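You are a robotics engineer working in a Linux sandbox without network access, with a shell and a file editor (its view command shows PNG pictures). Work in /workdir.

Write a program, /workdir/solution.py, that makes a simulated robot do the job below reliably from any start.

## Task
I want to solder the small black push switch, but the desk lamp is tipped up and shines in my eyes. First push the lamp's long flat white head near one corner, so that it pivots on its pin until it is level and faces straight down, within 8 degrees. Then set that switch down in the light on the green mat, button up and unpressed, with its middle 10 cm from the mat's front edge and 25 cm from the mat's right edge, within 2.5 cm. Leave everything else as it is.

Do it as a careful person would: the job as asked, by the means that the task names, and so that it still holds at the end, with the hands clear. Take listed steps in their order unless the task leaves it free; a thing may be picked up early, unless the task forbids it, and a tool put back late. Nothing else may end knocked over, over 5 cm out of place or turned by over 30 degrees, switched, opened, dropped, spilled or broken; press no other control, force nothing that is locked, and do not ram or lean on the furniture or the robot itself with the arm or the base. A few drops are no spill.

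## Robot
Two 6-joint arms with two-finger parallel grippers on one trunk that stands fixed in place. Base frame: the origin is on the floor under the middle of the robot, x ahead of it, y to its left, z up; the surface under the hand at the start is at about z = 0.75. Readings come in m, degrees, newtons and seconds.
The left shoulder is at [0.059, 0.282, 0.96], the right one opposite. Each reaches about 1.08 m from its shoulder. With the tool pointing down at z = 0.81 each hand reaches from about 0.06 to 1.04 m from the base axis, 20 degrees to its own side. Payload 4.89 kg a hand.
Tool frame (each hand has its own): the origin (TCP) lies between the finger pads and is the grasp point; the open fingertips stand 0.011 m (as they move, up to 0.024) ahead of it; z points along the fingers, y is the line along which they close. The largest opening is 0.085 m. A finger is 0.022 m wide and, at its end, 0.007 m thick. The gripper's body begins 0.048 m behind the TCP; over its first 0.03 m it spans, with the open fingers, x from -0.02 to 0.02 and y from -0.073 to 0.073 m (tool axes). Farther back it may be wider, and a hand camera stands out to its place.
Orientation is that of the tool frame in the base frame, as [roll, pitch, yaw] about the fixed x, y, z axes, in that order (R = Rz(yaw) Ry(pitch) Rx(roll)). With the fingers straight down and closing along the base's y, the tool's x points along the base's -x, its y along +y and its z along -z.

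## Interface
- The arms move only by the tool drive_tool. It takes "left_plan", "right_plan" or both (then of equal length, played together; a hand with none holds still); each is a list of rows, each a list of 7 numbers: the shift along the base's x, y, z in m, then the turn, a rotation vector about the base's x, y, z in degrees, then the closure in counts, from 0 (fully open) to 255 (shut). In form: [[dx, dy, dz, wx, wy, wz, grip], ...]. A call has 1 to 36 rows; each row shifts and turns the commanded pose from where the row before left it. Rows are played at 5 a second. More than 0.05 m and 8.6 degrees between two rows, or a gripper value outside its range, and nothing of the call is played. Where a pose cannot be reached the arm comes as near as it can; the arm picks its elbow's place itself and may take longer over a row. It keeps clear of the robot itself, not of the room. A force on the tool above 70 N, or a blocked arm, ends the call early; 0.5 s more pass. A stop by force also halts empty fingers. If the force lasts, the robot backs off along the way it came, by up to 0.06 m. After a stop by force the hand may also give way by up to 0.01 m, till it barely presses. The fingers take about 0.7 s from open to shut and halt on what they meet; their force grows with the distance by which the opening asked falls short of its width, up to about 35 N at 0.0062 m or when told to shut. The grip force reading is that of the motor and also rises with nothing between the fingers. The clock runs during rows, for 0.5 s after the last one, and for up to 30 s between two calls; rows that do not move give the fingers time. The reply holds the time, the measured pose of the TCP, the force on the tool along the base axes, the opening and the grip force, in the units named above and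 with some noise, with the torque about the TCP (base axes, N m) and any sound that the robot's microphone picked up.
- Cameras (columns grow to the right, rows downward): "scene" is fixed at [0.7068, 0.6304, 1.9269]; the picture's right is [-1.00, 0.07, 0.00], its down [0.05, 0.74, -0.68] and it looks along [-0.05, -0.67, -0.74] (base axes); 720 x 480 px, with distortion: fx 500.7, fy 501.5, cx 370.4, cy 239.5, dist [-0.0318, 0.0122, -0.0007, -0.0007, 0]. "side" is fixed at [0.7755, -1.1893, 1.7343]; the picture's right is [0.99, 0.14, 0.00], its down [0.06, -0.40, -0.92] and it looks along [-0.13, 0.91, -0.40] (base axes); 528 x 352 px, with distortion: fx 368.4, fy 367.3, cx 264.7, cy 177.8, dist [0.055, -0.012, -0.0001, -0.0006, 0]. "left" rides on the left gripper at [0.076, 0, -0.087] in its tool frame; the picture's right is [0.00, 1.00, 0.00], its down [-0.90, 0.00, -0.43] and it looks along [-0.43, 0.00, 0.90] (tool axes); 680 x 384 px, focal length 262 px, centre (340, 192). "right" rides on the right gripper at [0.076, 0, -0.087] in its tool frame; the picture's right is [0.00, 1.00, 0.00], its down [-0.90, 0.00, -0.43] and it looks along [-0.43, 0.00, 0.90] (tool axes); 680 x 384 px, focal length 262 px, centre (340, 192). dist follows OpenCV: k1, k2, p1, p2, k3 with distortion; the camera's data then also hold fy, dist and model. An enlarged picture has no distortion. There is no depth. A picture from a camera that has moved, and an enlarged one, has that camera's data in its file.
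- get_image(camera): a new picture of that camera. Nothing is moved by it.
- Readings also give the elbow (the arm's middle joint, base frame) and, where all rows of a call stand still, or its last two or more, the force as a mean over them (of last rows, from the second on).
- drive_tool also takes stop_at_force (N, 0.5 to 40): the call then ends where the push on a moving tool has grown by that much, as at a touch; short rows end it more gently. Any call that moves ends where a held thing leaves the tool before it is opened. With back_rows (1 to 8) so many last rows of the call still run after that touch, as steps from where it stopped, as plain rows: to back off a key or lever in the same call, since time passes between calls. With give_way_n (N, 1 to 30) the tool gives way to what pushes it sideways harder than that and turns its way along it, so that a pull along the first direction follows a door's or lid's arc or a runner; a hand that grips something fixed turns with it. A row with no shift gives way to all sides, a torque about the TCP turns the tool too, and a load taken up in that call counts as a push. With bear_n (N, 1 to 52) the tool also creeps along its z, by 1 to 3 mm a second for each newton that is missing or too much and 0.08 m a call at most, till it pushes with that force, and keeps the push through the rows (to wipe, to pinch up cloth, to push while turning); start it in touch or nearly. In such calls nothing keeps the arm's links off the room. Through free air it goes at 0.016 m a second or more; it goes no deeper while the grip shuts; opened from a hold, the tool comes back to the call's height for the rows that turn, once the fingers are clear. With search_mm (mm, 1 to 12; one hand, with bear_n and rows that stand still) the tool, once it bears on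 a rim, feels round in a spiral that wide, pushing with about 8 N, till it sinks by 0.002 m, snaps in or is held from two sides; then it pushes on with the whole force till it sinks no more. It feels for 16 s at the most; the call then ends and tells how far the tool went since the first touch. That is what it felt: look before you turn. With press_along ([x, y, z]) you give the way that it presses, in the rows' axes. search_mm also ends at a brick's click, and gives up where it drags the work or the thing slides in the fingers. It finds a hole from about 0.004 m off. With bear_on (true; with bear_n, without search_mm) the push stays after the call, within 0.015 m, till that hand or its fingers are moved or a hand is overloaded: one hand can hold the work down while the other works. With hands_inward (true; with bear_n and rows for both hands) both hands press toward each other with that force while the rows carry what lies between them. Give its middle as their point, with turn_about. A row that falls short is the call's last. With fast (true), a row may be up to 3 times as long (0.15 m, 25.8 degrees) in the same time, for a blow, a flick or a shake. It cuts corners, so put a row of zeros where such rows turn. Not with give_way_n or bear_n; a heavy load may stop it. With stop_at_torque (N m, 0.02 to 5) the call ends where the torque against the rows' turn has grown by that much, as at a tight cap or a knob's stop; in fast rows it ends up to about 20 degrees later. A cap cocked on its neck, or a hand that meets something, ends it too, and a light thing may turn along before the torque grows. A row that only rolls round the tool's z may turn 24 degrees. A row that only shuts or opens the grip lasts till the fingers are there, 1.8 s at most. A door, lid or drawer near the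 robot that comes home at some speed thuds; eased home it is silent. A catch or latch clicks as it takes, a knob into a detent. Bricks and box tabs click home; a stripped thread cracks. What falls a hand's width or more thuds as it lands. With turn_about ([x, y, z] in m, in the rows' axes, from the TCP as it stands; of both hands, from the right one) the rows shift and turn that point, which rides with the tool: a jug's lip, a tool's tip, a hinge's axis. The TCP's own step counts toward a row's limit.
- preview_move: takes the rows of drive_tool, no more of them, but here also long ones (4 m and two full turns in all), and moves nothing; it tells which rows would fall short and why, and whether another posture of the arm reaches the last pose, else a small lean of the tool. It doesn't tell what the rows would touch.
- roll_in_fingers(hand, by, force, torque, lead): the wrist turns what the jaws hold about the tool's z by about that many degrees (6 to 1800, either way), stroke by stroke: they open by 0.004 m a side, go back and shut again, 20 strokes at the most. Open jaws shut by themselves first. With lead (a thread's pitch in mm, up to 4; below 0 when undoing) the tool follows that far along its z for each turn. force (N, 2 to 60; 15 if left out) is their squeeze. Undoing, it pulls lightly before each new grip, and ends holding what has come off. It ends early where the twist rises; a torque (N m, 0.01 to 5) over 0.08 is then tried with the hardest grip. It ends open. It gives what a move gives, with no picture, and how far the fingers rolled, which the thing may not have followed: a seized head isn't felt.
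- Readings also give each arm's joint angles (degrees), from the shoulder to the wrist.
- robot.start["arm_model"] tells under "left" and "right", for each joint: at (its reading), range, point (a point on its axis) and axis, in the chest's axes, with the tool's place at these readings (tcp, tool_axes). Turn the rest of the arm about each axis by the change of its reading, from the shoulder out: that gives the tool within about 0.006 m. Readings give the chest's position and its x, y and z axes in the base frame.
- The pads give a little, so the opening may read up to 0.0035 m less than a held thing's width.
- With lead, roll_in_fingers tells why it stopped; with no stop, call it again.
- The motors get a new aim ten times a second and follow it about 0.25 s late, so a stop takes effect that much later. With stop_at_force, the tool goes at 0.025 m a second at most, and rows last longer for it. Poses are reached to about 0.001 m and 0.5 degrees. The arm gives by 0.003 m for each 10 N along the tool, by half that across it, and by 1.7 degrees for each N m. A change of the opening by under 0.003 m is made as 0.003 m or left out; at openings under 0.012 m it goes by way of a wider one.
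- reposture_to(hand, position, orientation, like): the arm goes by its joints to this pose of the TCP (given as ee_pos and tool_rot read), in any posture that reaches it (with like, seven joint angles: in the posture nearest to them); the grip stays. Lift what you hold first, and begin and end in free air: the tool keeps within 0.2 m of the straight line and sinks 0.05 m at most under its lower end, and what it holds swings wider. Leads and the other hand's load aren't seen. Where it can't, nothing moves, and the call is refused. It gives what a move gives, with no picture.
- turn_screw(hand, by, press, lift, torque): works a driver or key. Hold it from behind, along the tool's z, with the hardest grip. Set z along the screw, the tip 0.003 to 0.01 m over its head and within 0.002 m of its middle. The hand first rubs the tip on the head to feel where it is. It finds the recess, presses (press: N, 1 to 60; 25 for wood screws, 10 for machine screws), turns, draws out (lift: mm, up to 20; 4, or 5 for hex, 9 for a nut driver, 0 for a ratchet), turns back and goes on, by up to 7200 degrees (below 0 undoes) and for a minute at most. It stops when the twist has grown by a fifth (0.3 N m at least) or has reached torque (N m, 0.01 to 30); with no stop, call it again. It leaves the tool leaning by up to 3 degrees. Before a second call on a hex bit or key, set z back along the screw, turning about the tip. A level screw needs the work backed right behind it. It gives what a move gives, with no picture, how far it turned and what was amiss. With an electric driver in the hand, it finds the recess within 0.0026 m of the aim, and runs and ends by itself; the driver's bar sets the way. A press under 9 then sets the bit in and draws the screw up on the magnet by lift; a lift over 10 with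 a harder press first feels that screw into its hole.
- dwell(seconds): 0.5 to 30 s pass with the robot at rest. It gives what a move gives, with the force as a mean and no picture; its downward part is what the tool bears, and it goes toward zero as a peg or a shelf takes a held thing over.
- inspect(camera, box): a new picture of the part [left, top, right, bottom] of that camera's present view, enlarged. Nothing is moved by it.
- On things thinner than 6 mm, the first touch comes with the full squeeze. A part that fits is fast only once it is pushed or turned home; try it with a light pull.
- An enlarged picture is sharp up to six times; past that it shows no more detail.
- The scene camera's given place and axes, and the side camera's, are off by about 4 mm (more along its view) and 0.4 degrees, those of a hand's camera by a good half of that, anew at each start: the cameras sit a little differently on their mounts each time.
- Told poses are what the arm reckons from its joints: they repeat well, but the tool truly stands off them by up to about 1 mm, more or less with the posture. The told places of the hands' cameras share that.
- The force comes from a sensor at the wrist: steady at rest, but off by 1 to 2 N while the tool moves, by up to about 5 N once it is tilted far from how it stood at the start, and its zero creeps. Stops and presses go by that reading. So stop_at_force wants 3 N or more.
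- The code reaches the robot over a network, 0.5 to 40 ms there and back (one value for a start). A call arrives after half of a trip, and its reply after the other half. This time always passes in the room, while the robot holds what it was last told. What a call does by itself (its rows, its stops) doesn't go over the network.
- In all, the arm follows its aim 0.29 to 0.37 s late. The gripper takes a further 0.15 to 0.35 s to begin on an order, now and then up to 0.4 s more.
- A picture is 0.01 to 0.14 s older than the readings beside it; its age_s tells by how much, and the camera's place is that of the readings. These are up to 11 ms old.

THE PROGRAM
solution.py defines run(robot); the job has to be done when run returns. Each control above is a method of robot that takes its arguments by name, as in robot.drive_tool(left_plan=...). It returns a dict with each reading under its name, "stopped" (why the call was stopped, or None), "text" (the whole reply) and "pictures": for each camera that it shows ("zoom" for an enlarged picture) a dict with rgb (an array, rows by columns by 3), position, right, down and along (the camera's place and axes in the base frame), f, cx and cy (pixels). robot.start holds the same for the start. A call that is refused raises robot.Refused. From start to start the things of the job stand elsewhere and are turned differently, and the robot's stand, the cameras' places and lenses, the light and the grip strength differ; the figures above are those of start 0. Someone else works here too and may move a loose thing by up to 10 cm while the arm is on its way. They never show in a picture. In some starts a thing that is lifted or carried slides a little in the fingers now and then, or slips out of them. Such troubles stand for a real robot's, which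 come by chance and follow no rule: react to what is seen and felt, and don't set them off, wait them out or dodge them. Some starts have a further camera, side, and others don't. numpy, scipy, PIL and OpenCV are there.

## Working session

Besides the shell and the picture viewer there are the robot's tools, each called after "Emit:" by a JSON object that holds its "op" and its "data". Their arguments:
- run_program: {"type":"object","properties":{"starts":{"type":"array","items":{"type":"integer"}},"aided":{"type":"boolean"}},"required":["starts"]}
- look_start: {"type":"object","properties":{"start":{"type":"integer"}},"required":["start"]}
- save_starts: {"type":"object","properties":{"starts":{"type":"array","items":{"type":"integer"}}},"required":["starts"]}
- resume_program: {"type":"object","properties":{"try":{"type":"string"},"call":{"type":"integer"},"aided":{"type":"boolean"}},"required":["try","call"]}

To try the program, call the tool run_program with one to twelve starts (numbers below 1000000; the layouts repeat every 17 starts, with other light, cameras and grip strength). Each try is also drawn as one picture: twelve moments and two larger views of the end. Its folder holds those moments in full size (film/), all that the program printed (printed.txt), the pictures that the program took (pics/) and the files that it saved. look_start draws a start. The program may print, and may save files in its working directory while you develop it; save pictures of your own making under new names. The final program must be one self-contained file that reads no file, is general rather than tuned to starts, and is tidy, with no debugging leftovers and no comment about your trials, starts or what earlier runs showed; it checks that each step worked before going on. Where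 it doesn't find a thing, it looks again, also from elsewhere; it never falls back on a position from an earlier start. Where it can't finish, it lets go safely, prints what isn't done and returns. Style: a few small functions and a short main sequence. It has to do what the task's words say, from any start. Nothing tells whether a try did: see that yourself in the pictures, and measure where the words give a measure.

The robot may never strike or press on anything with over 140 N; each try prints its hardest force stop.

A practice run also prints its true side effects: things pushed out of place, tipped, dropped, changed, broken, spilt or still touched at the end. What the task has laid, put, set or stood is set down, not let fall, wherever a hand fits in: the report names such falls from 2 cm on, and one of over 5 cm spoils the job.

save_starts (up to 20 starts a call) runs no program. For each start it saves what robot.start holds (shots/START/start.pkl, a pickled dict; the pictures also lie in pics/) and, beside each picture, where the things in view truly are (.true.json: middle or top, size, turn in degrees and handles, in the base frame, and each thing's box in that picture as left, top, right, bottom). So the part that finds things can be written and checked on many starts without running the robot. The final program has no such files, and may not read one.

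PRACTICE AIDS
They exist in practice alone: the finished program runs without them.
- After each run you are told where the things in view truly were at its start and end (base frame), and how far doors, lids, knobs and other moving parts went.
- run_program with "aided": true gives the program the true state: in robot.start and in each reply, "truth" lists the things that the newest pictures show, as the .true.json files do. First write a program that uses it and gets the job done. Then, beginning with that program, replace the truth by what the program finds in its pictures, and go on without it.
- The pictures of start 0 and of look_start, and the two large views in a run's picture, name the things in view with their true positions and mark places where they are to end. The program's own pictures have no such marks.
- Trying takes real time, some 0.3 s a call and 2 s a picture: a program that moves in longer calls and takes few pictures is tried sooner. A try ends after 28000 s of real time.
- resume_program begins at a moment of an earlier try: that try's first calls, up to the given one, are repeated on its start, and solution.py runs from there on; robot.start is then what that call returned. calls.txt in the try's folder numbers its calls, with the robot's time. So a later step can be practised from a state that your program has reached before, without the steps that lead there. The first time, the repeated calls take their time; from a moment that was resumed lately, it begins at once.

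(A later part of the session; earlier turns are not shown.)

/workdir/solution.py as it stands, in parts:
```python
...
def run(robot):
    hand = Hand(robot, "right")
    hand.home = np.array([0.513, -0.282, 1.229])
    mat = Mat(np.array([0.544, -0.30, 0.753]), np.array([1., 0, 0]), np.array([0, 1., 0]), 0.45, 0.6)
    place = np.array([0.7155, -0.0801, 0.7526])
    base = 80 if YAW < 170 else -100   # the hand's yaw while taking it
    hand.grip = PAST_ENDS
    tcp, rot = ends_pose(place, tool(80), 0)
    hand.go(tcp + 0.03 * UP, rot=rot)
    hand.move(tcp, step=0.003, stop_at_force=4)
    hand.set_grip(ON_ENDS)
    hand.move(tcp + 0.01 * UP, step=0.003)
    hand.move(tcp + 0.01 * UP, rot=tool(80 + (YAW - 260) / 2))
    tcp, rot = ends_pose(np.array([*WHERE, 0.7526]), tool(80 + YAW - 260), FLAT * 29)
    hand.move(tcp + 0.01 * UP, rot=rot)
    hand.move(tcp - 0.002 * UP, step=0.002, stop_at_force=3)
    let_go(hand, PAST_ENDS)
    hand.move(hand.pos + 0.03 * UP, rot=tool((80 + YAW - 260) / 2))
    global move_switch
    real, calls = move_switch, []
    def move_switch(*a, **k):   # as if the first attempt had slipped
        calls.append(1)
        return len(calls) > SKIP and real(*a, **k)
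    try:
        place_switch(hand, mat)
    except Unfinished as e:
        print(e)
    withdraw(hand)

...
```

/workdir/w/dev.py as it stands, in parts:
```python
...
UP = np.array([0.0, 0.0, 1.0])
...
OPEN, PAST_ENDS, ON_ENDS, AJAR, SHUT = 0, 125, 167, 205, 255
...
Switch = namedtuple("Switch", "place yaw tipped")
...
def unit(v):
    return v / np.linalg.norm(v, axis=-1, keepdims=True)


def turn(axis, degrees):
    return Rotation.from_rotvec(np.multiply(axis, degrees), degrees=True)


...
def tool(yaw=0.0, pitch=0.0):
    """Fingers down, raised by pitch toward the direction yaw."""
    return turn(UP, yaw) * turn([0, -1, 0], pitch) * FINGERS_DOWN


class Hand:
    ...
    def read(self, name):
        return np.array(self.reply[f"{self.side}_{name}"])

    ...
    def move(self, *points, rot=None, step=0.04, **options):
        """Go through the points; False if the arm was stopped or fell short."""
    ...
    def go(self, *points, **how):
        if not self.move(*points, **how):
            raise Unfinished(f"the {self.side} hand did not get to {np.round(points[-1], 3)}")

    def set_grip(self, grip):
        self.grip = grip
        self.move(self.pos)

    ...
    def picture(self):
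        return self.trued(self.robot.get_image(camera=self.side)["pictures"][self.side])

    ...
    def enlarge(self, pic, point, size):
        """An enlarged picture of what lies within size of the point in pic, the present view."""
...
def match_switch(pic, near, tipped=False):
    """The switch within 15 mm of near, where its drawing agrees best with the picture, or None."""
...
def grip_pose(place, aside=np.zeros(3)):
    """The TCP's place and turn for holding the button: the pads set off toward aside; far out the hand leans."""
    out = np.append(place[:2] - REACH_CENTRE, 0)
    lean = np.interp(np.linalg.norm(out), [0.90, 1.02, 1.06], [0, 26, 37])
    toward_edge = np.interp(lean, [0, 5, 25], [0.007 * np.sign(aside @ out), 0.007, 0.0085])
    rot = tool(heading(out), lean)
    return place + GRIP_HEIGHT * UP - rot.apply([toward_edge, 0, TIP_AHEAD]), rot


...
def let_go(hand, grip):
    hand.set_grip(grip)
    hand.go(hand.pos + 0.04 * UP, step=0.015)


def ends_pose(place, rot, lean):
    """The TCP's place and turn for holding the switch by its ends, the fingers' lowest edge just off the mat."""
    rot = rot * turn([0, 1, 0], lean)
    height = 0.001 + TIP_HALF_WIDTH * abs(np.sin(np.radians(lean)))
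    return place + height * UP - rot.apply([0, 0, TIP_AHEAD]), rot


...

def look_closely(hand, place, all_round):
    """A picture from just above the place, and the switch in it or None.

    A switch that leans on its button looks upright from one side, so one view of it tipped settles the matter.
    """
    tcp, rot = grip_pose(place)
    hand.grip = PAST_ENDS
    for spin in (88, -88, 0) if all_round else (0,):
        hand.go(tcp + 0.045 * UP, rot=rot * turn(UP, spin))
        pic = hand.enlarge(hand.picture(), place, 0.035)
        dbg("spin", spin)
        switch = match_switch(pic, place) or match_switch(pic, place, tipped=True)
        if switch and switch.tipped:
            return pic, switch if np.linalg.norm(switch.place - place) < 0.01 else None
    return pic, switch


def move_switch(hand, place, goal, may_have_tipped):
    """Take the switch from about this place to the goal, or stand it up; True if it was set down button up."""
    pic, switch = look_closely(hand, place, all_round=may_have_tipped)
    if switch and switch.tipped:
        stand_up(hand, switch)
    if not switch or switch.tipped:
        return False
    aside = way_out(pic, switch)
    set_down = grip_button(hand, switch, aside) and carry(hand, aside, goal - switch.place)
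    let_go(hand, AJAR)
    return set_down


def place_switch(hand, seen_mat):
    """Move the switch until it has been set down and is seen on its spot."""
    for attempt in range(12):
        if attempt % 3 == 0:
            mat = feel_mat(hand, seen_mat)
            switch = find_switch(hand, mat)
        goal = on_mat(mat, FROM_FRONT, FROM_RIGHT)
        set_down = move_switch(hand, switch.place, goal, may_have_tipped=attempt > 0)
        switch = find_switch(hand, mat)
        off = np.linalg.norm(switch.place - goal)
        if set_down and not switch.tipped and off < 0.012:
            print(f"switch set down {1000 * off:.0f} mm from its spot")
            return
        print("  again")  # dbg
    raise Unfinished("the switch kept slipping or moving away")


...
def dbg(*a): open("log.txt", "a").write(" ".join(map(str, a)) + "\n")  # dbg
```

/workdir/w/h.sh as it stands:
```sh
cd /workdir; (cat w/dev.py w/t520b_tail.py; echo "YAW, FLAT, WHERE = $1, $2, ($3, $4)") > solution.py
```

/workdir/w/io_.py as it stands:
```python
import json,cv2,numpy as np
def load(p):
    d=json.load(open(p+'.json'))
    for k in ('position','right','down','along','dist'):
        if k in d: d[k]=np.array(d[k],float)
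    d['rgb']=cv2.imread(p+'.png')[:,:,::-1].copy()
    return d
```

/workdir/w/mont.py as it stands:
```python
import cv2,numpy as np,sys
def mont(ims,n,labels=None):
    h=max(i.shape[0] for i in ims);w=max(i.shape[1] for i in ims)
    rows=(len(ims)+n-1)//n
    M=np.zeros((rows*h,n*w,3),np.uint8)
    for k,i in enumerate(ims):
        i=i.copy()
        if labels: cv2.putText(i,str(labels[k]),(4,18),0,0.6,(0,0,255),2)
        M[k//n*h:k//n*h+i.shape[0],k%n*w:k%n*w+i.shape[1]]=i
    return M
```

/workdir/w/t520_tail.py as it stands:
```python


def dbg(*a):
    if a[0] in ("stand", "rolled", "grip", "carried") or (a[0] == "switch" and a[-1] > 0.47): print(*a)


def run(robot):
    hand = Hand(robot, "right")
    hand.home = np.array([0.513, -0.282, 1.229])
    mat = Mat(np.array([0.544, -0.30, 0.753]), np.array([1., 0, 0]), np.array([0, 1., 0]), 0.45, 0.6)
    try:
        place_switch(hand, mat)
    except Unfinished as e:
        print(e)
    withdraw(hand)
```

Emit:
{"op": "resume_program", "data": {"try": "037_start520", "call": 45}}

```text
start 520: the program ran to its end; ended at 250 s after 181 calls; force stops 0; side effects: switch button was changed; picture: runs/053_start520/film.png
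truly, at the start (base frame, m): lamp head middle [0.811, 0.105, 1.337], turned to -38.0 degrees (shut -40.0, open 40.0); push switch middle [0.798, -0.069, 0.756], turned 171.0 degrees; craft mat top [0.691, 0.0, 0.753], turned -90.0 degrees
truly, at the end (base frame, m): lamp head middle [0.81, 0.105, 1.337], turned to -2.7 degrees (shut -40.0, open 40.0); push switch middle [0.645, -0.049, 0.756], turned -176.0 degrees; craft mat top [0.691, 0.0, 0.753], turned -90.0 degrees
truly, parts that move: lamp head turns from -40 (shut) to 40 (open) degrees: -38 at the start, -38 to -2.7 on the way, -2.7 at the end; push switch button slides from 0 (shut) to 2 (open) mm: -0 at the start, -0 to -0 on the way, -0 at the end; glue gun trigger slides from 0 (shut) to 10 (open) mm: -0 at the start, -0 to -0 on the way, -0 at the end
switch False [ 0.7201 -0.0813  0.7526] 108 0.83
switch False [ 0.7201 -0.0813  0.7526] 108 0.83
  again
switch False [ 0.7186 -0.0843  0.7526] 108 0.82
switch False [ 0.7147 -0.0789  0.7526] 108 0.82
switch False [ 0.7192 -0.0795  0.7526] 108 0.82
wide 0.0129
wide 0.0129
wide 0.0129
grip [ 0.0003 -0.0001  0.0032] 0.0126 None
switch False [ 0.7185 -0.0826  0.7526] 116 0.84
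  again
switch False [ 0.7167 -0.0856  0.7526] 116 0.83
switch False [ 0.7128 -0.0799  0.7526] 116 0.83
switch False [ 0.7176 -0.0808  0.7526] 116 0.83
wide 0.0129
wide 0.0129
wide 0.0129
grip [0.0005 0.0002 0.0036] 0.0 stopped in row 1 (right hand): the held thing left the tool; the commanded pose is now the measured one
switch True [ 0.7201 -0.0903  0.7526] 116 0.66
  again
switch True [ 0.7188 -0.0906  0.753 ] 116 0.66
switch True [ 0.7191 -0.0912  0.753 ] 116 0.68
stand -22 [0. 0. 0.] 0.0311 16.8 None [ 23.8  48.8   0.   78.4 128.1 112.1  87.4]
rolled [0. 0. 0.] 0.0311 None [ -1.1  49.2   0.   89.9 130.5  38.8  78.6]
switch False [ 0.7197 -0.0947  0.753 ] 96 0.81
  again
switch False [ 0.7203 -0.095   0.753 ] 96 0.78
switch False [ 0.7203 -0.0974  0.753 ] 96 0.77
switch False [ 0.7188 -0.0962  0.753 ] 96 0.78
grip [-0.0006 -0.     -0.0014] 0.0056 None
carried [ 0.644 -0.05   0.799] 0.0056 None
switch False [ 0.6466 -0.0491  0.753 ] 92 0.8
switch set down 3 mm from its spot
```

```bash
cd /workdir && sh w/h.sh 48 0 0.70 -0.06
```

```text
(no output)
```

Emit:
{"op": "resume_program", "data": {"try": "037_start520", "call": 45}}

```text
start 520: the program ran to its end; ended at 217 s after 148 calls; force stops 0; side effects: none; picture: runs/054_start520/film.png
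truly, at the start (base frame, m): lamp head middle [0.811, 0.105, 1.337], turned to -38.0 degrees (shut -40.0, open 40.0); push switch middle [0.798, -0.069, 0.756], turned 171.0 degrees; craft mat top [0.691, 0.0, 0.753], turned -90.0 degrees
truly, at the end (base frame, m): lamp head middle [0.81, 0.105, 1.337], turned to -2.7 degrees (shut -40.0, open 40.0); push switch middle [0.645, -0.049, 0.756], turned -2.0 degrees; craft mat top [0.691, 0.0, 0.753], turned -90.0 degrees
truly, parts that move: lamp head turns from -40 (shut) to 40 (open) degrees: -38 at the start, -38 to -2.7 on the way, -2.7 at the end; push switch button slides from 0 (shut) to 2 (open) mm: -0 at the start, -0 to -0 on the way, -0 at the end
switch False [ 0.7026 -0.0609  0.7527] 48 0.5
switch True [ 0.701  -0.0609  0.7527] 44 0.61
switch False [ 0.7026 -0.0612  0.7527] 48 0.51
switch True [ 0.7006 -0.0611  0.7527] 48 0.61
  again
switch True [ 0.7018 -0.0605  0.7527] 48 0.68
stand -22 [0. 0. 0.] 0.0311 17.3 None [ 22.2  58.5   0.   53.   91.5  99.3 156.1]
rolled [0. 0. 0.] 0.0311 None [  1.7  49.3   0.   89.5 129.5  38.8  78.1]
switch False [ 0.7031 -0.0643  0.7527] 96 0.81
  again
switch False [ 0.7031 -0.064   0.7527] 96 0.77
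switch False [ 0.7034 -0.0658  0.7527] 96 0.76
switch False [ 0.7025 -0.0652  0.7527] 96 0.75
grip [ 0.      0.001  -0.0002] 0.0056 None
carried [ 0.643 -0.05   0.798] 0.0 stopped in row 6 (right hand): the held thing left the tool; the commanded pose is now the measured one
switch False [ 0.6553 -0.0511  0.7527] 88 0.82
  again
switch False [ 0.655  -0.0511  0.7526] 88 0.81
switch False [ 0.655  -0.0508  0.7526] 88 0.78
switch False [ 0.6544 -0.0526  0.7526] 88 0.79
switch False [ 0.6535 -0.0517  0.7526] 88 0.73
grip [-0.0009  0.0001 -0.0006] 0.0056 None
carried [ 0.644 -0.05   0.798] 0.0056 None
switch False [ 0.6469 -0.0487  0.7526] 88 0.84
switch set down 3 mm from its spot
```

```bash
cd /workdir && sh w/h.sh 175 1 0.82 -0.13
```

```text
(no output)
```

Emit:
{"op": "resume_program", "data": {"try": "037_start520", "call": 45}}

```text
start 520: the program ran to its end; ended at 211 s after 144 calls; force stops 0; side effects: none; picture: runs/055_start520/film.png
truly, at the start (base frame, m): lamp head middle [0.811, 0.105, 1.337], turned to -38.0 degrees (shut -40.0, open 40.0); push switch middle [0.798, -0.069, 0.756], turned 171.0 degrees; craft mat top [0.691, 0.0, 0.753], turned -90.0 degrees
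truly, at the end (base frame, m): lamp head middle [0.81, 0.105, 1.337], turned to -2.7 degrees (shut -40.0, open 40.0); push switch middle [0.643, -0.05, 0.756], turned -16.0 degrees; craft mat top [0.691, 0.0, 0.753], turned -90.0 degrees
truly, parts that move: lamp head turns from -40 (shut) to 40 (open) degrees: -38 at the start, -38 to -2.7 on the way, -2.7 at the end; push switch button slides from 0 (shut) to 2 (open) mm: -0 at the start, -0 to -0 on the way, -0 at the end; glue gun trigger slides from 0 (shut) to 10 (open) mm: -0 at the start, -0 to -0 on the way, -0 at the end
switch True [ 0.8166 -0.1245  0.7526] 180 0.64
switch True [ 0.8166 -0.1245  0.7526] 180 0.61
  again
switch True [ 0.8181 -0.126   0.7526] 180 0.77
stand -22 [0. 0. 0.] 0.0314 17.2 None [ 13.4  50.3   0.   82.1 153.7  95.   12.3]
rolled [-0.0009  0.     -0.0011] 0.0314 stopped in row 8 (right hand): the force on the tool changed by as much as was asked; the commanded pose now lies on the row's line, as far along as the tool got [ -3.8  57.3   0.   72.7 122.8  38.2  80.6]
switch False [ 0.8161 -0.1313  0.7526] 88 0.75
  again
switch False [ 0.8179 -0.1322  0.7526] 88 0.79
switch False [ 0.8176 -0.1346  0.7526] 88 0.69
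switch False [ 0.8167 -0.1331  0.7526] 88 0.79
grip [ 0.0001  0.0003 -0.0008] 0.0056 None
carried [ 0.817 -0.133  0.798] 0.0 stopped in row 6 (right hand): the held thing left the tool; the commanded pose is now the measured one
switch False [ 0.8134 -0.133   0.7526] 68 0.76
  again
switch False [ 0.8133 -0.1333  0.7529] 68 0.76
switch False [ 0.8157 -0.1348  0.7529] 68 0.79
switch False [ 0.8148 -0.1363  0.7529] 68 0.69
switch False [ 0.8145 -0.1351  0.7529] 68 0.79
grip [-0.0003 -0.0001 -0.0008] 0.0056 None
carried [ 0.644 -0.05   0.799] 0.0056 None
switch False [ 0.6445 -0.0503  0.7529] 72 0.81
switch set down 1 mm from its spot
```

```bash
cd /workdir && python3 - <<'E'
import cv2,glob,sys,json,numpy as np
sys.path.insert(0,'w')
from mont import mont
from io_ import load
ims=[];lab=[]
for f in sorted(glob.glob('runs/053_start520/pics/*zoom.png')):
    p=load(f[:-4])
    if p['position'][2]>0.95: continue
    i=cv2.imread(f); 
    h,w=i.shape[:2]
    i=i[:,(w-h)//2:(w+h)//2]
    ims.append(cv2.resize(i,(300,300)));lab.append(f[-12:-9])
print(len(ims))
cv2.imwrite('w/m.png',mont(ims[:15],5,lab))
E
sed -n 45,58p runs/053_start520/calls.txt
```

```text
15
45 64.4 s drive_tool
46 67.2 s drive_tool
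47 70.1 s drive_tool
48 71.6 s drive_tool
49 73.0 s drive_tool
50 75.0 s drive_tool
51 76.8 s drive_tool
52 78.9 s drive_tool
53 80.2 s drive_tool
54 81.4 s drive_tool
55 84.3 s drive_tool
56 87.3 s drive_tool
57 87.3 s get_image
58 87.4 s inspect
```

View /workdir/w/m.png

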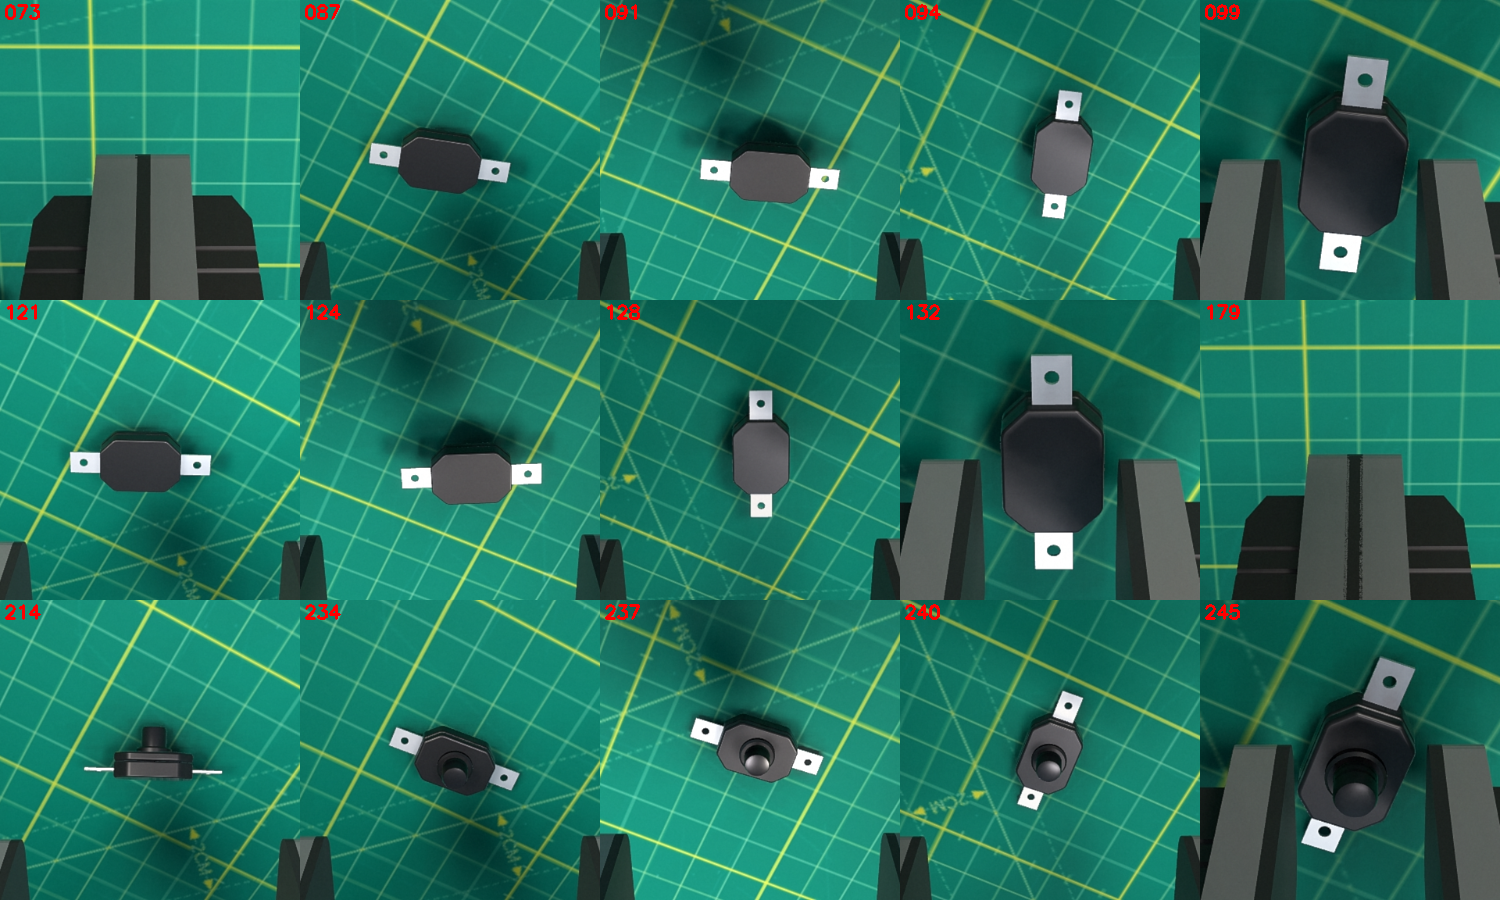

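```bash
cd /workdir && for r in runs/0{13,22,25,30,31,34}*; do if [ -f $r/log.txt ]; then n=$(grep -c "left the tool" $r/log.txt); a=$(grep -h "^away" $r/log.txt | tr '\n' ' ' | sed 's/away//g; s/  */ /g'); s=${r##*start}; echo "$(basename $r) L$((s%17)) slips=$n $a"; fi; done
```

```text
013_start100 L15 slips=2  [80.7 -3.6] [0. 0.] 
013_start101 L16 slips=0  [ 63.8 -10.9] 
013_start102 L0 slips=2  [-92.9 -69.4] [ 1.6 -3.8] 
013_start103 L1 slips=0  [-36.5 -45.4] 
013_start104 L2 slips=0  [-18.5 -33.2] 
013_start105 L3 slips=0  [ 70.7 -10.4] 
013_start106 L4 slips=0  [68.8 -5.8] 
013_start107 L5 slips=0  [ 62.2 -10.4] 
013_start108 L6 slips=0  [-123.9 -46.2] 
013_start109 L7 slips=0  [-37.6 -20.7] 
013_start110 L8 slips=0  [-78.7 -62.3] 
013_start111 L9 slips=0  [-38. -49.] 
022_start204 L0 slips=0  [-92.2 -64.8] 
022_start205 L1 slips=0  [-46.7 -45.2] 
022_start206 L2 slips=1  [-24.1 -38.4] [0. 0.] 
022_start207 L3 slips=0  [ 61.4 -10.6] 
022_start210 L6 slips=0  [-108.2 -40.1] 
022_start211 L7 slips=0  [-47.9 -20.6] 
022_start212 L8 slips=0  [-89.1 -69.9] [ -4.1 -11.8] 
022_start213 L9 slips=0  [-47.1 -40.9] 
022_start214 L10 slips=0  [ 31.9 -29. ] 
022_start227 L6 slips=0  [-122.3 -45.2] 
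022_start228 L7 slips=2  [-42. -19.7] [0. 0.] 
022_start231 L10 slips=2  [ 32.7 -29.1] [0. 0.] 
030_start306 L0 slips=0  [-75.6 -56.7] 
030_start307 L1 slips=0  [-33.2 -47.7] [ 0. -0.] 
030_start309 L3 slips=0  [65.3 -5.1] [0. 0.] 
030_start312 L6 slips=0  [-122.8 -43.7] 
030_start314 L8 slips=4  [-62.6 -52.4] [0. 0.] [-0. 0.] [-0. 0.] 
030_start317 L11 slips=0  [75.3 -0.1] 
031_start100 L15 slips=2  [97. 12.9] [0. 0.] [0. 0.] 
031_start102 L0 slips=0  [-95.1 -69.7] [ 0. -0.] 
031_start109 L7 slips=2  [-37.1 -20.4] [0. 0.] [0. 0.] 
031_start306 L0 slips=0  [-74.5 -56.9] [-4.1 -4.4] 
031_start307 L1 slips=0  [-35.4 -45.7] [-34.2 -14.4] 
031_start309 L3 slips=0  [77.2 5.8] [ -0.4 -36.7] 
031_start312 L6 slips=0  [-120.4 -41.9] [-33.6 -6.1] 
031_start317 L11 slips=0  [70.1 -4. ] 
034_start316 L10 slips=0  [ 34.4 -30.6] 
034_start333 L10 slips=0  [ 33. -30.6] 
034_start340 L0 slips=0  [-83.7 -64.4] 
034_start344 L4 slips=0  [58.8 -9.5] 
034_start349 L9 slips=4  [-42.6 -44.4] [0. 0.] [0. 0.] 
034_start350 L10 slips=0  [ 34.3 -28.4] 
034_start357 L0 slips=4  [-90.6 -63.7] [-46. -25.2] [-10.8 -1.7] 
034_start367 L10 slips=0  [ 32.2 -28.6] 
034_start384 L10 slips=0  [ 33.8 -30.1] 
034_start401 L10 slips=0  [ 29.3 -25.8] 
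034_start418 L10 slips=0  [ 33.5 -32. ] 
034_start435 L10 slips=0  [ 30.1 -27.4] 
```

```bash
cd /workdir && python3 - <<'E'
s=open('w/dev.py').read()
old=s[s.index('def look_closely'):s.index('def move_switch')]
new='''def look_closely(hand, place, all_round):
    """A picture from just above the place, and the switch in it or None.

    Leaning on its button it looks upright from one side, so one view of it tipped settles the matter.
    Upside down it looks upright from all sides, but its tabs are high, so opposite views place it apart.
    """
    tcp, rot = grip_pose(place)
    hand.grip, places = PAST_ENDS, []
    for spin in (88, -88, 0) if all_round else (0,):
        hand.go(tcp + 0.045 * UP, rot=rot * turn(UP, spin))
        pic = hand.enlarge(hand.picture(), place, 0.035)
        dbg("spin", spin)
        switch = match_switch(pic, place) or match_switch(pic, place, tipped=True)
        if not switch or switch.tipped:
            return pic, switch if switch and np.linalg.norm(switch.place - place) < 0.01 else None
        places.append(switch.place)
    dbg("apart", all_round and round((places[1] - places[0]) @ rot.apply([0, 1, 0]), 4))
    if all_round and 0.0045 < (places[1] - places[0]) @ rot.apply([0, 1, 0]) < 0.013:
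        switch = Switch((places[0] + places[1]) / 2, switch.yaw, tipped=True)
    return pic, switch


'''
s=s.replace(old,new)
s=s.replace('''    toward_edge = np.interp(lean, [0, 5, 25], [0.007 * np.sign(aside @ out), 0.007, 0.0085])
''','''    toward_edge = np.interp(lean, [0, 5, 25], [np.clip(2 * aside @ unit(out), -0.007, 0.007), 0.007, 0.0085])
''')
open('w/dev.py','w').write(s)
t=open('w/t520_tail.py').read()
t=t.replace('''"carried")''','''"carried", "apart", "wide")''').replace('''    try:
        place_switch''','''    global move_switch
    real, calls = move_switch, []
    def move_switch(*a, **k):   # as if the first attempt had slipped
        calls.append(1)
        return len(calls) > 1 and real(*a, **k)
    try:
        place_switch''')
open('w/t520c_tail.py','w').write(t)
E
cat w/dev.py w/t520c_tail.py > solution.py
```

```text
(no output)
```

Emit:
{"op": "resume_program", "data": {"try": "053_start520", "call": 55}}

```text
start 520: the program ran to its end; ended at 167 s after 58 calls; force stops 0; side effects: none; picture: runs/056_start520/film.png
truly, at the start (base frame, m): lamp head middle [0.811, 0.105, 1.337], turned to -38.0 degrees (shut -40.0, open 40.0); push switch middle [0.798, -0.069, 0.756], turned 171.0 degrees; craft mat top [0.691, 0.0, 0.753], turned -90.0 degrees
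truly, at the end (base frame, m): lamp head middle [0.81, 0.105, 1.337], turned to -2.7 degrees (shut -40.0, open 40.0); push switch middle [0.644, -0.049, 0.756], turned -161.0 degrees; craft mat top [0.691, 0.0, 0.753], turned -90.0 degrees
truly, parts that move: lamp head turns from -40 (shut) to 40 (open) degrees: -38 at the start, -38 to -2.7 on the way, -2.7 at the end; push switch button slides from 0 (shut) to 2 (open) mm: -0 at the start, -0 to -0 on the way, -0 at the end; glue gun trigger slides from 0 (shut) to 10 (open) mm: -0 at the start, -0 to -0 on the way, -0 at the end
switch False [ 0.8028 -0.14    0.7528] 164 0.85
switch False [ 0.8027 -0.14    0.7528] 164 0.85
  again
switch False [ 0.8012 -0.1418  0.7528] 164 0.67
switch True [ 0.8009 -0.1409  0.7528] 344 0.72
stand -22 [0. 0. 0.] 0.0311 17.2 None [   7.9   66.     0.    37.9   83.6   81.2 -157.5]
rolled [0. 0. 0.] 0.0311 None [ 26.2  63.2   0.   60.  116.7 141.9 -81.8]
switch False [ 0.7981 -0.1294  0.7528] 108 0.76
  again
switch False [ 0.7999 -0.13    0.7528] 108 0.79
switch False [ 0.7993 -0.1327  0.7528] 108 0.68
switch False [ 0.7987 -0.1312  0.7528] 108 0.81
apart -0.0023
grip [-0.0008  0.0006 -0.0011] 0.0056 None
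carried [ 0.644 -0.05   0.799] 0.0056 None
switch False [ 0.6452 -0.0488  0.7528] 108 0.81
switch set down 2 mm from its spot
```

```bash
cd /workdir && python3 - <<'E'
t=open('w/t520c_tail.py').read()
t=t.replace('''    global move_switch
''','''    place = np.array([0.7160, -0.0801, 0.7526])
    hand.grip = PAST_ENDS
    tcp, rot = ends_pose(place, tool(80), 5)
    hand.go(tcp + 0.03 * UP, rot=rot)
    hand.move(tcp, step=0.003, stop_at_force=4)
    hand.set_grip(178)
    hand.move(tcp + 0.012 * UP, step=0.003)
    tcp, rot = ends_pose(place, tool(100), -54)
    hand.move(tcp + 0.012 * UP, rot=rot)
    hand.move(tcp - 0.0005 * UP, step=0.002, stop_at_force=3)
    print(hand.read("gripper_width"), hand.reply["stopped"])
    let_go(hand, PAST_ENDS)
    hand.move(hand.pos + 0.03 * UP, rot=tool(30))
    global move_switch
''').replace("tool(80), 5)","tool(80), 16)").replace("-54)","-45)")
open('w/t520d_tail.py','w').write(t)
E
cat w/dev.py w/t520d_tail.py > solution.py
```

```text
(no output)
```

Emit:
{"op": "resume_program", "data": {"try": "037_start520", "call": 45}}

```text
start 520: the program ran to its end; ended at 237 s after 143 calls; force stops 0; side effects: none; picture: runs/057_start520/film.png
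truly, at the start (base frame, m): lamp head middle [0.811, 0.105, 1.337], turned to -38.0 degrees (shut -40.0, open 40.0); push switch middle [0.798, -0.069, 0.756], turned 171.0 degrees; craft mat top [0.691, 0.0, 0.753], turned -90.0 degrees
truly, at the end (base frame, m): lamp head middle [0.81, 0.105, 1.337], turned to -2.7 degrees (shut -40.0, open 40.0); push switch middle [0.644, -0.05, 0.756], turned 175.0 degrees; craft mat top [0.691, 0.0, 0.753], turned -90.0 degrees
truly, parts that move: lamp head turns from -40 (shut) to 40 (open) degrees: -38 at the start, -38 to -2.7 on the way, -2.7 at the end; push switch button slides from 0 (shut) to 2 (open) mm: -0 at the start, -0 to 0.1 on the way, -0 at the end
0.0311 None
switch False [ 0.7209 -0.0827  0.7526] 100 0.84
switch False [ 0.7209 -0.0827  0.7526] 100 0.84
  again
switch False [ 0.7191 -0.0854  0.7526] 100 0.82
switch False [ 0.7149 -0.08    0.7526] 100 0.83
switch False [ 0.7197 -0.0809  0.7526] 100 0.83
apart 0.0067
stand -22 [0. 0. 0.] 0.0311 18.5 None [ 24.3  51.3   0.   71.4 117.1 111.3 105.4]
rolled [0. 0. 0.] 0.0311 None [ -0.4  49.5   0.   89.6 130.5  38.3  78.8]
switch True [ 0.7195 -0.0884  0.7526] 96 0.79
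  again
switch True [ 0.7195 -0.0893  0.7526] 96 0.69
stand -22 [0. 0. 0.] 0.0311 17.2 None [ 23.6  51.8   0.   70.2 115.1 110.9 108.8]
rolled [-0.0003 -0.0007 -0.001 ] 0.0311 stopped in row 8 (right hand): the force on the tool changed by as much as was asked; the commanded pose now lies on the row's line, as far along as the tool got [ -1.   49.4   0.   89.7 130.5  38.6  79. ]
switch False [ 0.7204 -0.0913  0.7526] 96 0.81
  again
switch False [ 0.7201 -0.0913  0.7526] 96 0.81
switch False [ 0.7207 -0.0916  0.7526] 96 0.79
switch False [ 0.7195 -0.0937  0.7526] 96 0.77
switch False [ 0.7192 -0.0922  0.7526] 96 0.78
apart -0.0013
grip [0.0004 0.0002 0.0001] 0.0056 None
carried [ 0.675 -0.067  0.799] 0.0 stopped in row 5 (right hand): the held thing left the tool; the commanded pose is now the measured one
switch False [ 0.7111 -0.0854  0.7526] 84 0.8
  again
switch False [ 0.7114 -0.0857  0.7526] 84 0.77
switch False [ 0.7108 -0.0878  0.7526] 84 0.77
switch False [ 0.7099 -0.0866  0.7526] 84 0.76
apart -0.0016
grip [ 0.0004  0.0002 -0.0004] 0.0056 None
carried [ 0.644 -0.05   0.798] 0.0056 None
switch False [ 0.6462 -0.0497  0.7526] 84 0.84
switch set down 2 mm from its spot
```

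```bash
cd /workdir && sed 's/may_have_tipped=attempt > 0/may_have_tipped=True/' w/dev.py > solution.py && grep -n "may_have_tipped=" solution.py
```

```text
582:        set_down = move_switch(hand, switch.place, goal, may_have_tipped=True)
```

Emit:
{"op": "run_program", "data": {"starts": [601,602,603,604,605,606,607,612,613,614,615,619], "aided": false}}

```text
start 601: the program ran to its end; ended at 78 s after 57 calls; force stops 0; side effects: none; picture: runs/058_start601/film.png
truly, at the start (base frame, m): lamp head middle [0.811, 0.155, 1.337], turned to -38.0 degrees (shut -40.0, open 40.0); push switch middle [0.775, -0.002, 0.757], turned -98.0 degrees; craft mat top [0.691, 0.05, 0.753], turned -90.0 degrees
truly, at the end (base frame, m): lamp head middle [0.81, 0.155, 1.337], turned to -3.3 degrees (shut -40.0, open 40.0); push switch middle [0.643, 0.002, 0.756], turned -110.0 degrees; craft mat top [0.691, 0.05, 0.753], turned -90.0 degrees
truly, parts that move: lamp head turns from -40 (shut) to 40 (open) degrees: -38 at the start, -38 to -3.3 on the way, -3.3 at the end; glue gun trigger slides from 0 (shut) to 10 (open) mm: -0 at the start, -0 to -0 on the way, -0 at the end; push switch button slides from 0 (shut) to 2 (open) mm: -0 at the start, -0 to -0 on the way, -0 at the end
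lamp head level within 2.3 degrees
switch set down 2 mm from its spot

start 602: the program ran to its end; ended at 84 s after 57 calls; force stops 0; side effects: none; picture: runs/058_start602/film.png
truly, at the start (base frame, m): lamp head middle [0.911, 0.155, 1.337], turned to -38.0 degrees (shut -40.0, open 40.0); push switch middle [0.88, -0.011, 0.757], turned 163.0 degrees; craft mat top [0.791, 0.05, 0.753], turned -90.0 degrees
truly, at the end (base frame, m): lamp head middle [0.91, 0.155, 1.337], turned to -2.9 degrees (shut -40.0, open 40.0); push switch middle [0.741, 0.0, 0.756], turned 170.0 degrees; craft mat top [0.791, 0.05, 0.753], turned -90.0 degrees
truly, parts that move: lamp head turns from -40 (shut) to 40 (open) degrees: -38 at the start, -38 to -2.9 on the way, -2.9 at the end; glue gun trigger slides from 0 (shut) to 10 (open) mm: -0 at the start, -0 to -0 on the way, -0 at the end; push switch button slides from 0 (shut) to 2 (open) mm: -0 at the start, -0 to -0 on the way, -0 at the end
lamp head level within 1.3 degrees
switch set down 1 mm from its spot

start 603: the program ran to its end; ended at 153 s after 127 calls; force stops 0; side effects: none; picture: runs/058_start603/film.png
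truly, at the start (base frame, m): lamp head middle [0.811, 0.155, 1.337], turned to -38.0 degrees (shut -40.0, open 40.0); push switch middle [0.782, -0.02, 0.756], turned 105.0 degrees; craft mat top [0.691, 0.05, 0.753], turned -90.0 degrees
truly, at the end (base frame, m): lamp head middle [0.81, 0.155, 1.337], turned to -1.8 degrees (shut -40.0, open 40.0); push switch middle [0.644, -0.002, 0.756], turned 100.0 degrees; craft mat top [0.691, 0.05, 0.753], turned -90.0 degrees
truly, parts that move: lamp head turns from -40 (shut) to 40 (open) degrees: -38 at the start, -38 to -1.8 on the way, -1.8 at the end; glue gun trigger slides from 0 (shut) to 10 (open) mm: -0 at the start, -0 to -0 on the way, -0 at the end; push switch button slides from 0 (shut) to 2 (open) mm: -0 at the start, -0 to -0 on the way, -0 at the end
lamp head level within 0.7 degrees
  again
  again
  again
switch set down 0 mm from its spot

start 604: the program ran to its end; ended at 78 s after 57 calls; force stops 0; side effects: none; picture: runs/058_start604/film.png
truly, at the start (base frame, m): lamp head middle [0.861, 0.055, 1.337], turned to -38.0 degrees (shut -40.0, open 40.0); push switch middle [0.832, -0.122, 0.756], turned 147.0 degrees; craft mat top [0.741, -0.05, 0.753], turned -90.0 degrees
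truly, at the end (base frame, m): lamp head middle [0.86, 0.055, 1.337], turned to -4.5 degrees (shut -40.0, open 40.0); push switch middle [0.695, -0.097, 0.756], turned 146.0 degrees; craft mat top [0.741, -0.05, 0.753], turned -90.0 degrees
truly, parts that move: lamp head turns from -40 (shut) to 40 (open) degrees: -38 at the start, -38 to -4.5 on the way, -4.5 at the end; glue gun trigger slides from 0 (shut) to 10 (open) mm: -0 at the start, -0 to -0 on the way, -0 at the end; push switch button slides from 0 (shut) to 2 (open) mm: -0 at the start, -0 to -0 on the way, -0 at the end
lamp head level within 1.9 degrees
switch set down 3 mm from its spot

start 605: the program ran to its end; ended at 91 s after 66 calls; force stops 0; side effects: none; picture: runs/058_start605/film.png
truly, at the start (base frame, m): lamp head middle [0.811, 0.105, 1.337], turned to -38.0 degrees (shut -40.0, open 40.0); push switch middle [0.798, -0.069, 0.756], turned 171.0 degrees; craft mat top [0.691, 0.0, 0.753], turned -90.0 degrees
truly, at the end (base frame, m): lamp head middle [0.81, 0.105, 1.337], turned to -1.8 degrees (shut -40.0, open 40.0); push switch middle [0.641, -0.046, 0.756], turned 170.0 degrees; craft mat top [0.691, 0.0, 0.753], turned -90.0 degrees
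truly, parts that move: lamp head turns from -40 (shut) to 40 (open) degrees: -38 at the start, -38 to -1.8 on the way, -1.8 at the end; glue gun trigger slides from 0 (shut) to 10 (open) mm: -0 at the start, -0 to -0 on the way, -0 at the end; push switch button slides from 0 (shut) to 2 (open) mm: -0 at the start, -0 to -0 on the way, -0 at the end
lamp head level within 0.9 degrees
switch set down 1 mm from its spot

start 606: the program ran to its end; ended at 107 s after 79 calls; force stops 0; side effects: none; picture: runs/058_start606/film.png
truly, at the start (base frame, m): lamp head middle [0.861, 0.105, 1.337], turned to -38.0 degrees (shut -40.0, open 40.0); push switch middle [0.851, -0.063, 0.756], turned -109.0 degrees; craft mat top [0.741, 0.0, 0.753], turned -90.0 degrees
truly, at the end (base frame, m): lamp head middle [0.86, 0.105, 1.337], turned to -2.7 degrees (shut -40.0, open 40.0); push switch middle [0.689, -0.05, 0.756], turned -116.0 degrees; craft mat top [0.741, 0.0, 0.753], turned -90.0 degrees
truly, parts that move: lamp head turns from -40 (shut) to 40 (open) degrees: -38 at the start, -38 to -2.7 on the way, -2.7 at the end; glue gun trigger slides from 0 (shut) to 10 (open) mm: -0 at the start, -0 to -0 on the way, -0 at the end; push switch button slides from 0 (shut) to 2 (open) mm: -0 at the start, -0 to -0 on the way, -0 at the end
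lamp head level within 1.4 degrees
  again
switch set down 2 mm from its spot

start 607: the program ran to its end; ended at 95 s after 66 calls; force stops 0; side effects: none; picture: runs/058_start607/film.png
truly, at the start (base frame, m): lamp head middle [0.811, 0.155, 1.337], turned to -38.0 degrees (shut -40.0, open 40.0); push switch middle [0.801, -0.013, 0.756], turned -109.0 degrees; craft mat top [0.691, 0.05, 0.753], turned -90.0 degrees
truly, at the end (base frame, m): lamp head middle [0.81, 0.155, 1.337], turned to 1.3 degrees (shut -40.0, open 40.0); push switch middle [0.647, 0.0, 0.756], turned -113.0 degrees; craft mat top [0.691, 0.05, 0.753], turned -90.0 degrees
truly, parts that move: lamp head turns from -40 (shut) to 40 (open) degrees: -38 at the start, -38 to 1.3 on the way, 1.3 at the end; glue gun trigger slides from 0 (shut) to 10 (open) mm: -0 at the start, -0 to -0 on the way, -0 at the end; push switch button slides from 0 (shut) to 2 (open) mm: -0 at the start, -0 to -0 on the way, -0 at the end
lamp head level within 0.4 degrees
switch set down 3 mm from its spot

start 612: the program ran to its end; ended at 139 s after 109 calls; force stops 0; side effects: none; picture: runs/058_start612/film.png
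truly, at the start (base frame, m): lamp head middle [0.811, 0.105, 1.337], turned to -38.0 degrees (shut -40.0, open 40.0); push switch middle [0.78, -0.064, 0.756], turned -97.0 degrees; craft mat top [0.691, 0.0, 0.753], turned -90.0 degrees
truly, at the end (base frame, m): lamp head middle [0.81, 0.105, 1.337], turned to -2.9 degrees (shut -40.0, open 40.0); push switch middle [0.642, -0.052, 0.756], turned -79.0 degrees; craft mat top [0.691, 0.0, 0.753], turned -90.0 degrees
truly, parts that move: lamp head turns from -40 (shut) to 40 (open) degrees: -38 at the start, -38 to -2.9 on the way, -2.9 at the end; glue gun trigger slides from 0 (shut) to 10 (open) mm: -0 at the start, -0 to -0 on the way, -0 at the end; push switch button slides from 0 (shut) to 2 (open) mm: -0 at the start, -0 to -0 on the way, -0 at the end
lamp head level within 1.6 degrees
  again
  again
switch set down 1 mm from its spot

start 613: the program ran to its end; ended at 81 s after 57 calls; force stops 0; side effects: none; picture: runs/058_start613/film.png
truly, at the start (base frame, m): lamp head middle [0.811, 0.055, 1.337], turned to -38.0 degrees (shut -40.0, open 40.0); push switch middle [0.782, -0.119, 0.756], turned 146.0 degrees; craft mat top [0.691, -0.05, 0.753], turned -90.0 degrees
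truly, at the end (base frame, m): lamp head middle [0.81, 0.055, 1.337], turned to -3.0 degrees (shut -40.0, open 40.0); push switch middle [0.64, -0.1, 0.756], turned 145.0 degrees; craft mat top [0.691, -0.05, 0.753], turned -90.0 degrees
truly, parts that move: lamp head turns from -40 (shut) to 40 (open) degrees: -38 at the start, -38 to -3 on the way, -3 at the end; glue gun trigger slides from 0 (shut) to 10 (open) mm: -0 at the start, -0 to -0 on the way, -0 at the end; push switch button slides from 0 (shut) to 2 (open) mm: -0 at the start, -0 to -0 on the way, -0 at the end
lamp head level within 1.8 degrees
switch set down 1 mm from its spot

start 614: the program ran to its end; ended at 95 s after 66 calls; force stops 0; side effects: none; picture: runs/058_start614/film.png
truly, at the start (base frame, m): lamp head middle [0.811, 0.055, 1.337], turned to -38.0 degrees (shut -40.0, open 40.0); push switch middle [0.782, -0.118, 0.756], turned 170.0 degrees; craft mat top [0.691, -0.05, 0.753], turned -90.0 degrees
truly, at the end (base frame, m): lamp head middle [0.81, 0.055, 1.337], turned to -1.3 degrees (shut -40.0, open 40.0); push switch middle [0.642, -0.101, 0.756], turned 169.0 degrees; craft mat top [0.691, -0.05, 0.753], turned -90.0 degrees
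truly, parts that move: lamp head turns from -40 (shut) to 40 (open) degrees: -38 at the start, -38 to -1.3 on the way, -1.3 at the end; glue gun trigger slides from 0 (shut) to 10 (open) mm: -0 at the start, -0 to -0 on the way, -0 at the end; push switch button slides from 0 (shut) to 2 (open) mm: -0 at the start, -0 to -0 on the way, -0 at the end
lamp head level within 0.8 degrees
switch set down 4 mm from its spot

start 615: the program ran to its end; ended at 127 s after 84 calls; force stops 0; side effects: none; picture: runs/058_start615/film.png
truly, at the start (base frame, m): lamp head middle [0.911, 0.055, 1.337], turned to -38.0 degrees (shut -40.0, open 40.0); push switch middle [0.901, -0.113, 0.756], turned -109.0 degrees; craft mat top [0.791, -0.05, 0.753], turned -90.0 degrees
truly, at the end (base frame, m): lamp head middle [0.91, 0.055, 1.337], turned to -0.5 degrees (shut -40.0, open 40.0); push switch middle [0.74, -0.1, 0.756], turned -111.0 degrees; craft mat top [0.791, -0.05, 0.753], turned -90.0 degrees
truly, parts that move: lamp head turns from -40 (shut) to 40 (open) degrees: -38 at the start, -38 to -0.5 on the way, -0.5 at the end; glue gun trigger slides from 0 (shut) to 10 (open) mm: -0 at the start, -0 to -0 on the way, -0 at the end; push switch button slides from 0 (shut) to 2 (open) mm: -0 at the start, -0 to -0 on the way, -0 at the end
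lamp head level within 2.1 degrees
switch set down 2 mm from its spot

start 619: the program ran to its end; ended at 96 s after 66 calls; force stops 0; side effects: none; picture: runs/058_start619/film.png
truly, at the start (base frame, m): lamp head middle [0.911, 0.155, 1.337], turned to -38.0 degrees (shut -40.0, open 40.0); push switch middle [0.88, -0.011, 0.757], turned 163.0 degrees; craft mat top [0.791, 0.05, 0.753], turned -90.0 degrees
truly, at the end (base frame, m): lamp head middle [0.91, 0.155, 1.337], turned to -1.4 degrees (shut -40.0, open 40.0); push switch middle [0.745, 0.001, 0.756], turned 169.0 degrees; craft mat top [0.791, 0.05, 0.753], turned -90.0 degrees
truly, parts that move: lamp head turns from -40 (shut) to 40 (open) degrees: -38 at the start, -38 to -1.4 on the way, -1.4 at the end; glue gun trigger slides from 0 (shut) to 10 (open) mm: -0 at the start, -0 to -0 on the way, -0 at the end; push switch button slides from 0 (shut) to 2 (open) mm: -0 at the start, -0 to -0 on the way, -0 at the end
lamp head level within 0.5 degrees
switch set down 3 mm from its spot
```

```bash
cd /workdir && for r in runs/058*; do echo "$(basename $r): $(awk '/^spin/{sp=$2; getline; printf "%s:%s%s ", sp, $NF, ($2=="True"?"T":"")} /^apart/{printf "(apart %s) ", $2} /^stand/{printf "STAND "} /^carried.*left/{printf "SLIP "} /^there/{if($2>0.5) printf "GONE "}' $r/log.txt)"; done
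```

```text
058_start601: 88:0.79 -88:0.66 0:0.81 (apart 0.0028) 
058_start602: 88:0.82 -88:0.77 0:0.81 (apart 0.0011) 
058_start603: 88:0.88 -88:0.85 0:0.85 (apart -0.0022) SLIP 88:0.84 -88:0.78 0:0.74 (apart -0.0017) SLIP 88:0.85 -88:0.84 0:0.82 (apart -0.002) GONE 88:0.83 -88:0.83 0:0.76 (apart -0.0029) 
058_start604: 88:0.77 -88:0.72 0:0.8 (apart -0.0018) 
058_start605: 88:0.79 -88:0.75 0:0.8 (apart 0.0004) 
058_start606: 88:0.77 -88:0.74 0:0.77 (apart -0.0021) SLIP 88:0.76 -88:0.77 0:0.76 (apart -0.002) 
058_start607: 88:0.82 -88:0.78 0:0.8 (apart -0.0019) 
058_start612: 88:0.82 -88:0.81 0:0.8 (apart 0.0003) SLIP 88:0.84 -88:0.84 0:0.83 (apart -0.0003) SLIP 88:0.84 -88:0.83 0:0.79 (apart 0.0003) 
058_start613: 88:0.85 -88:0.8 0:0.83 (apart -0.0018) 
058_start614: 88:0.76 -88:0.7 0:0.76 (apart -0.0005) 
058_start615: 88:0.83 -88:0.78 0:0.81 (apart 0.0011) 
058_start619: 88:0.83 -88:0.77 0:0.83 (apart -0.0001) 
```

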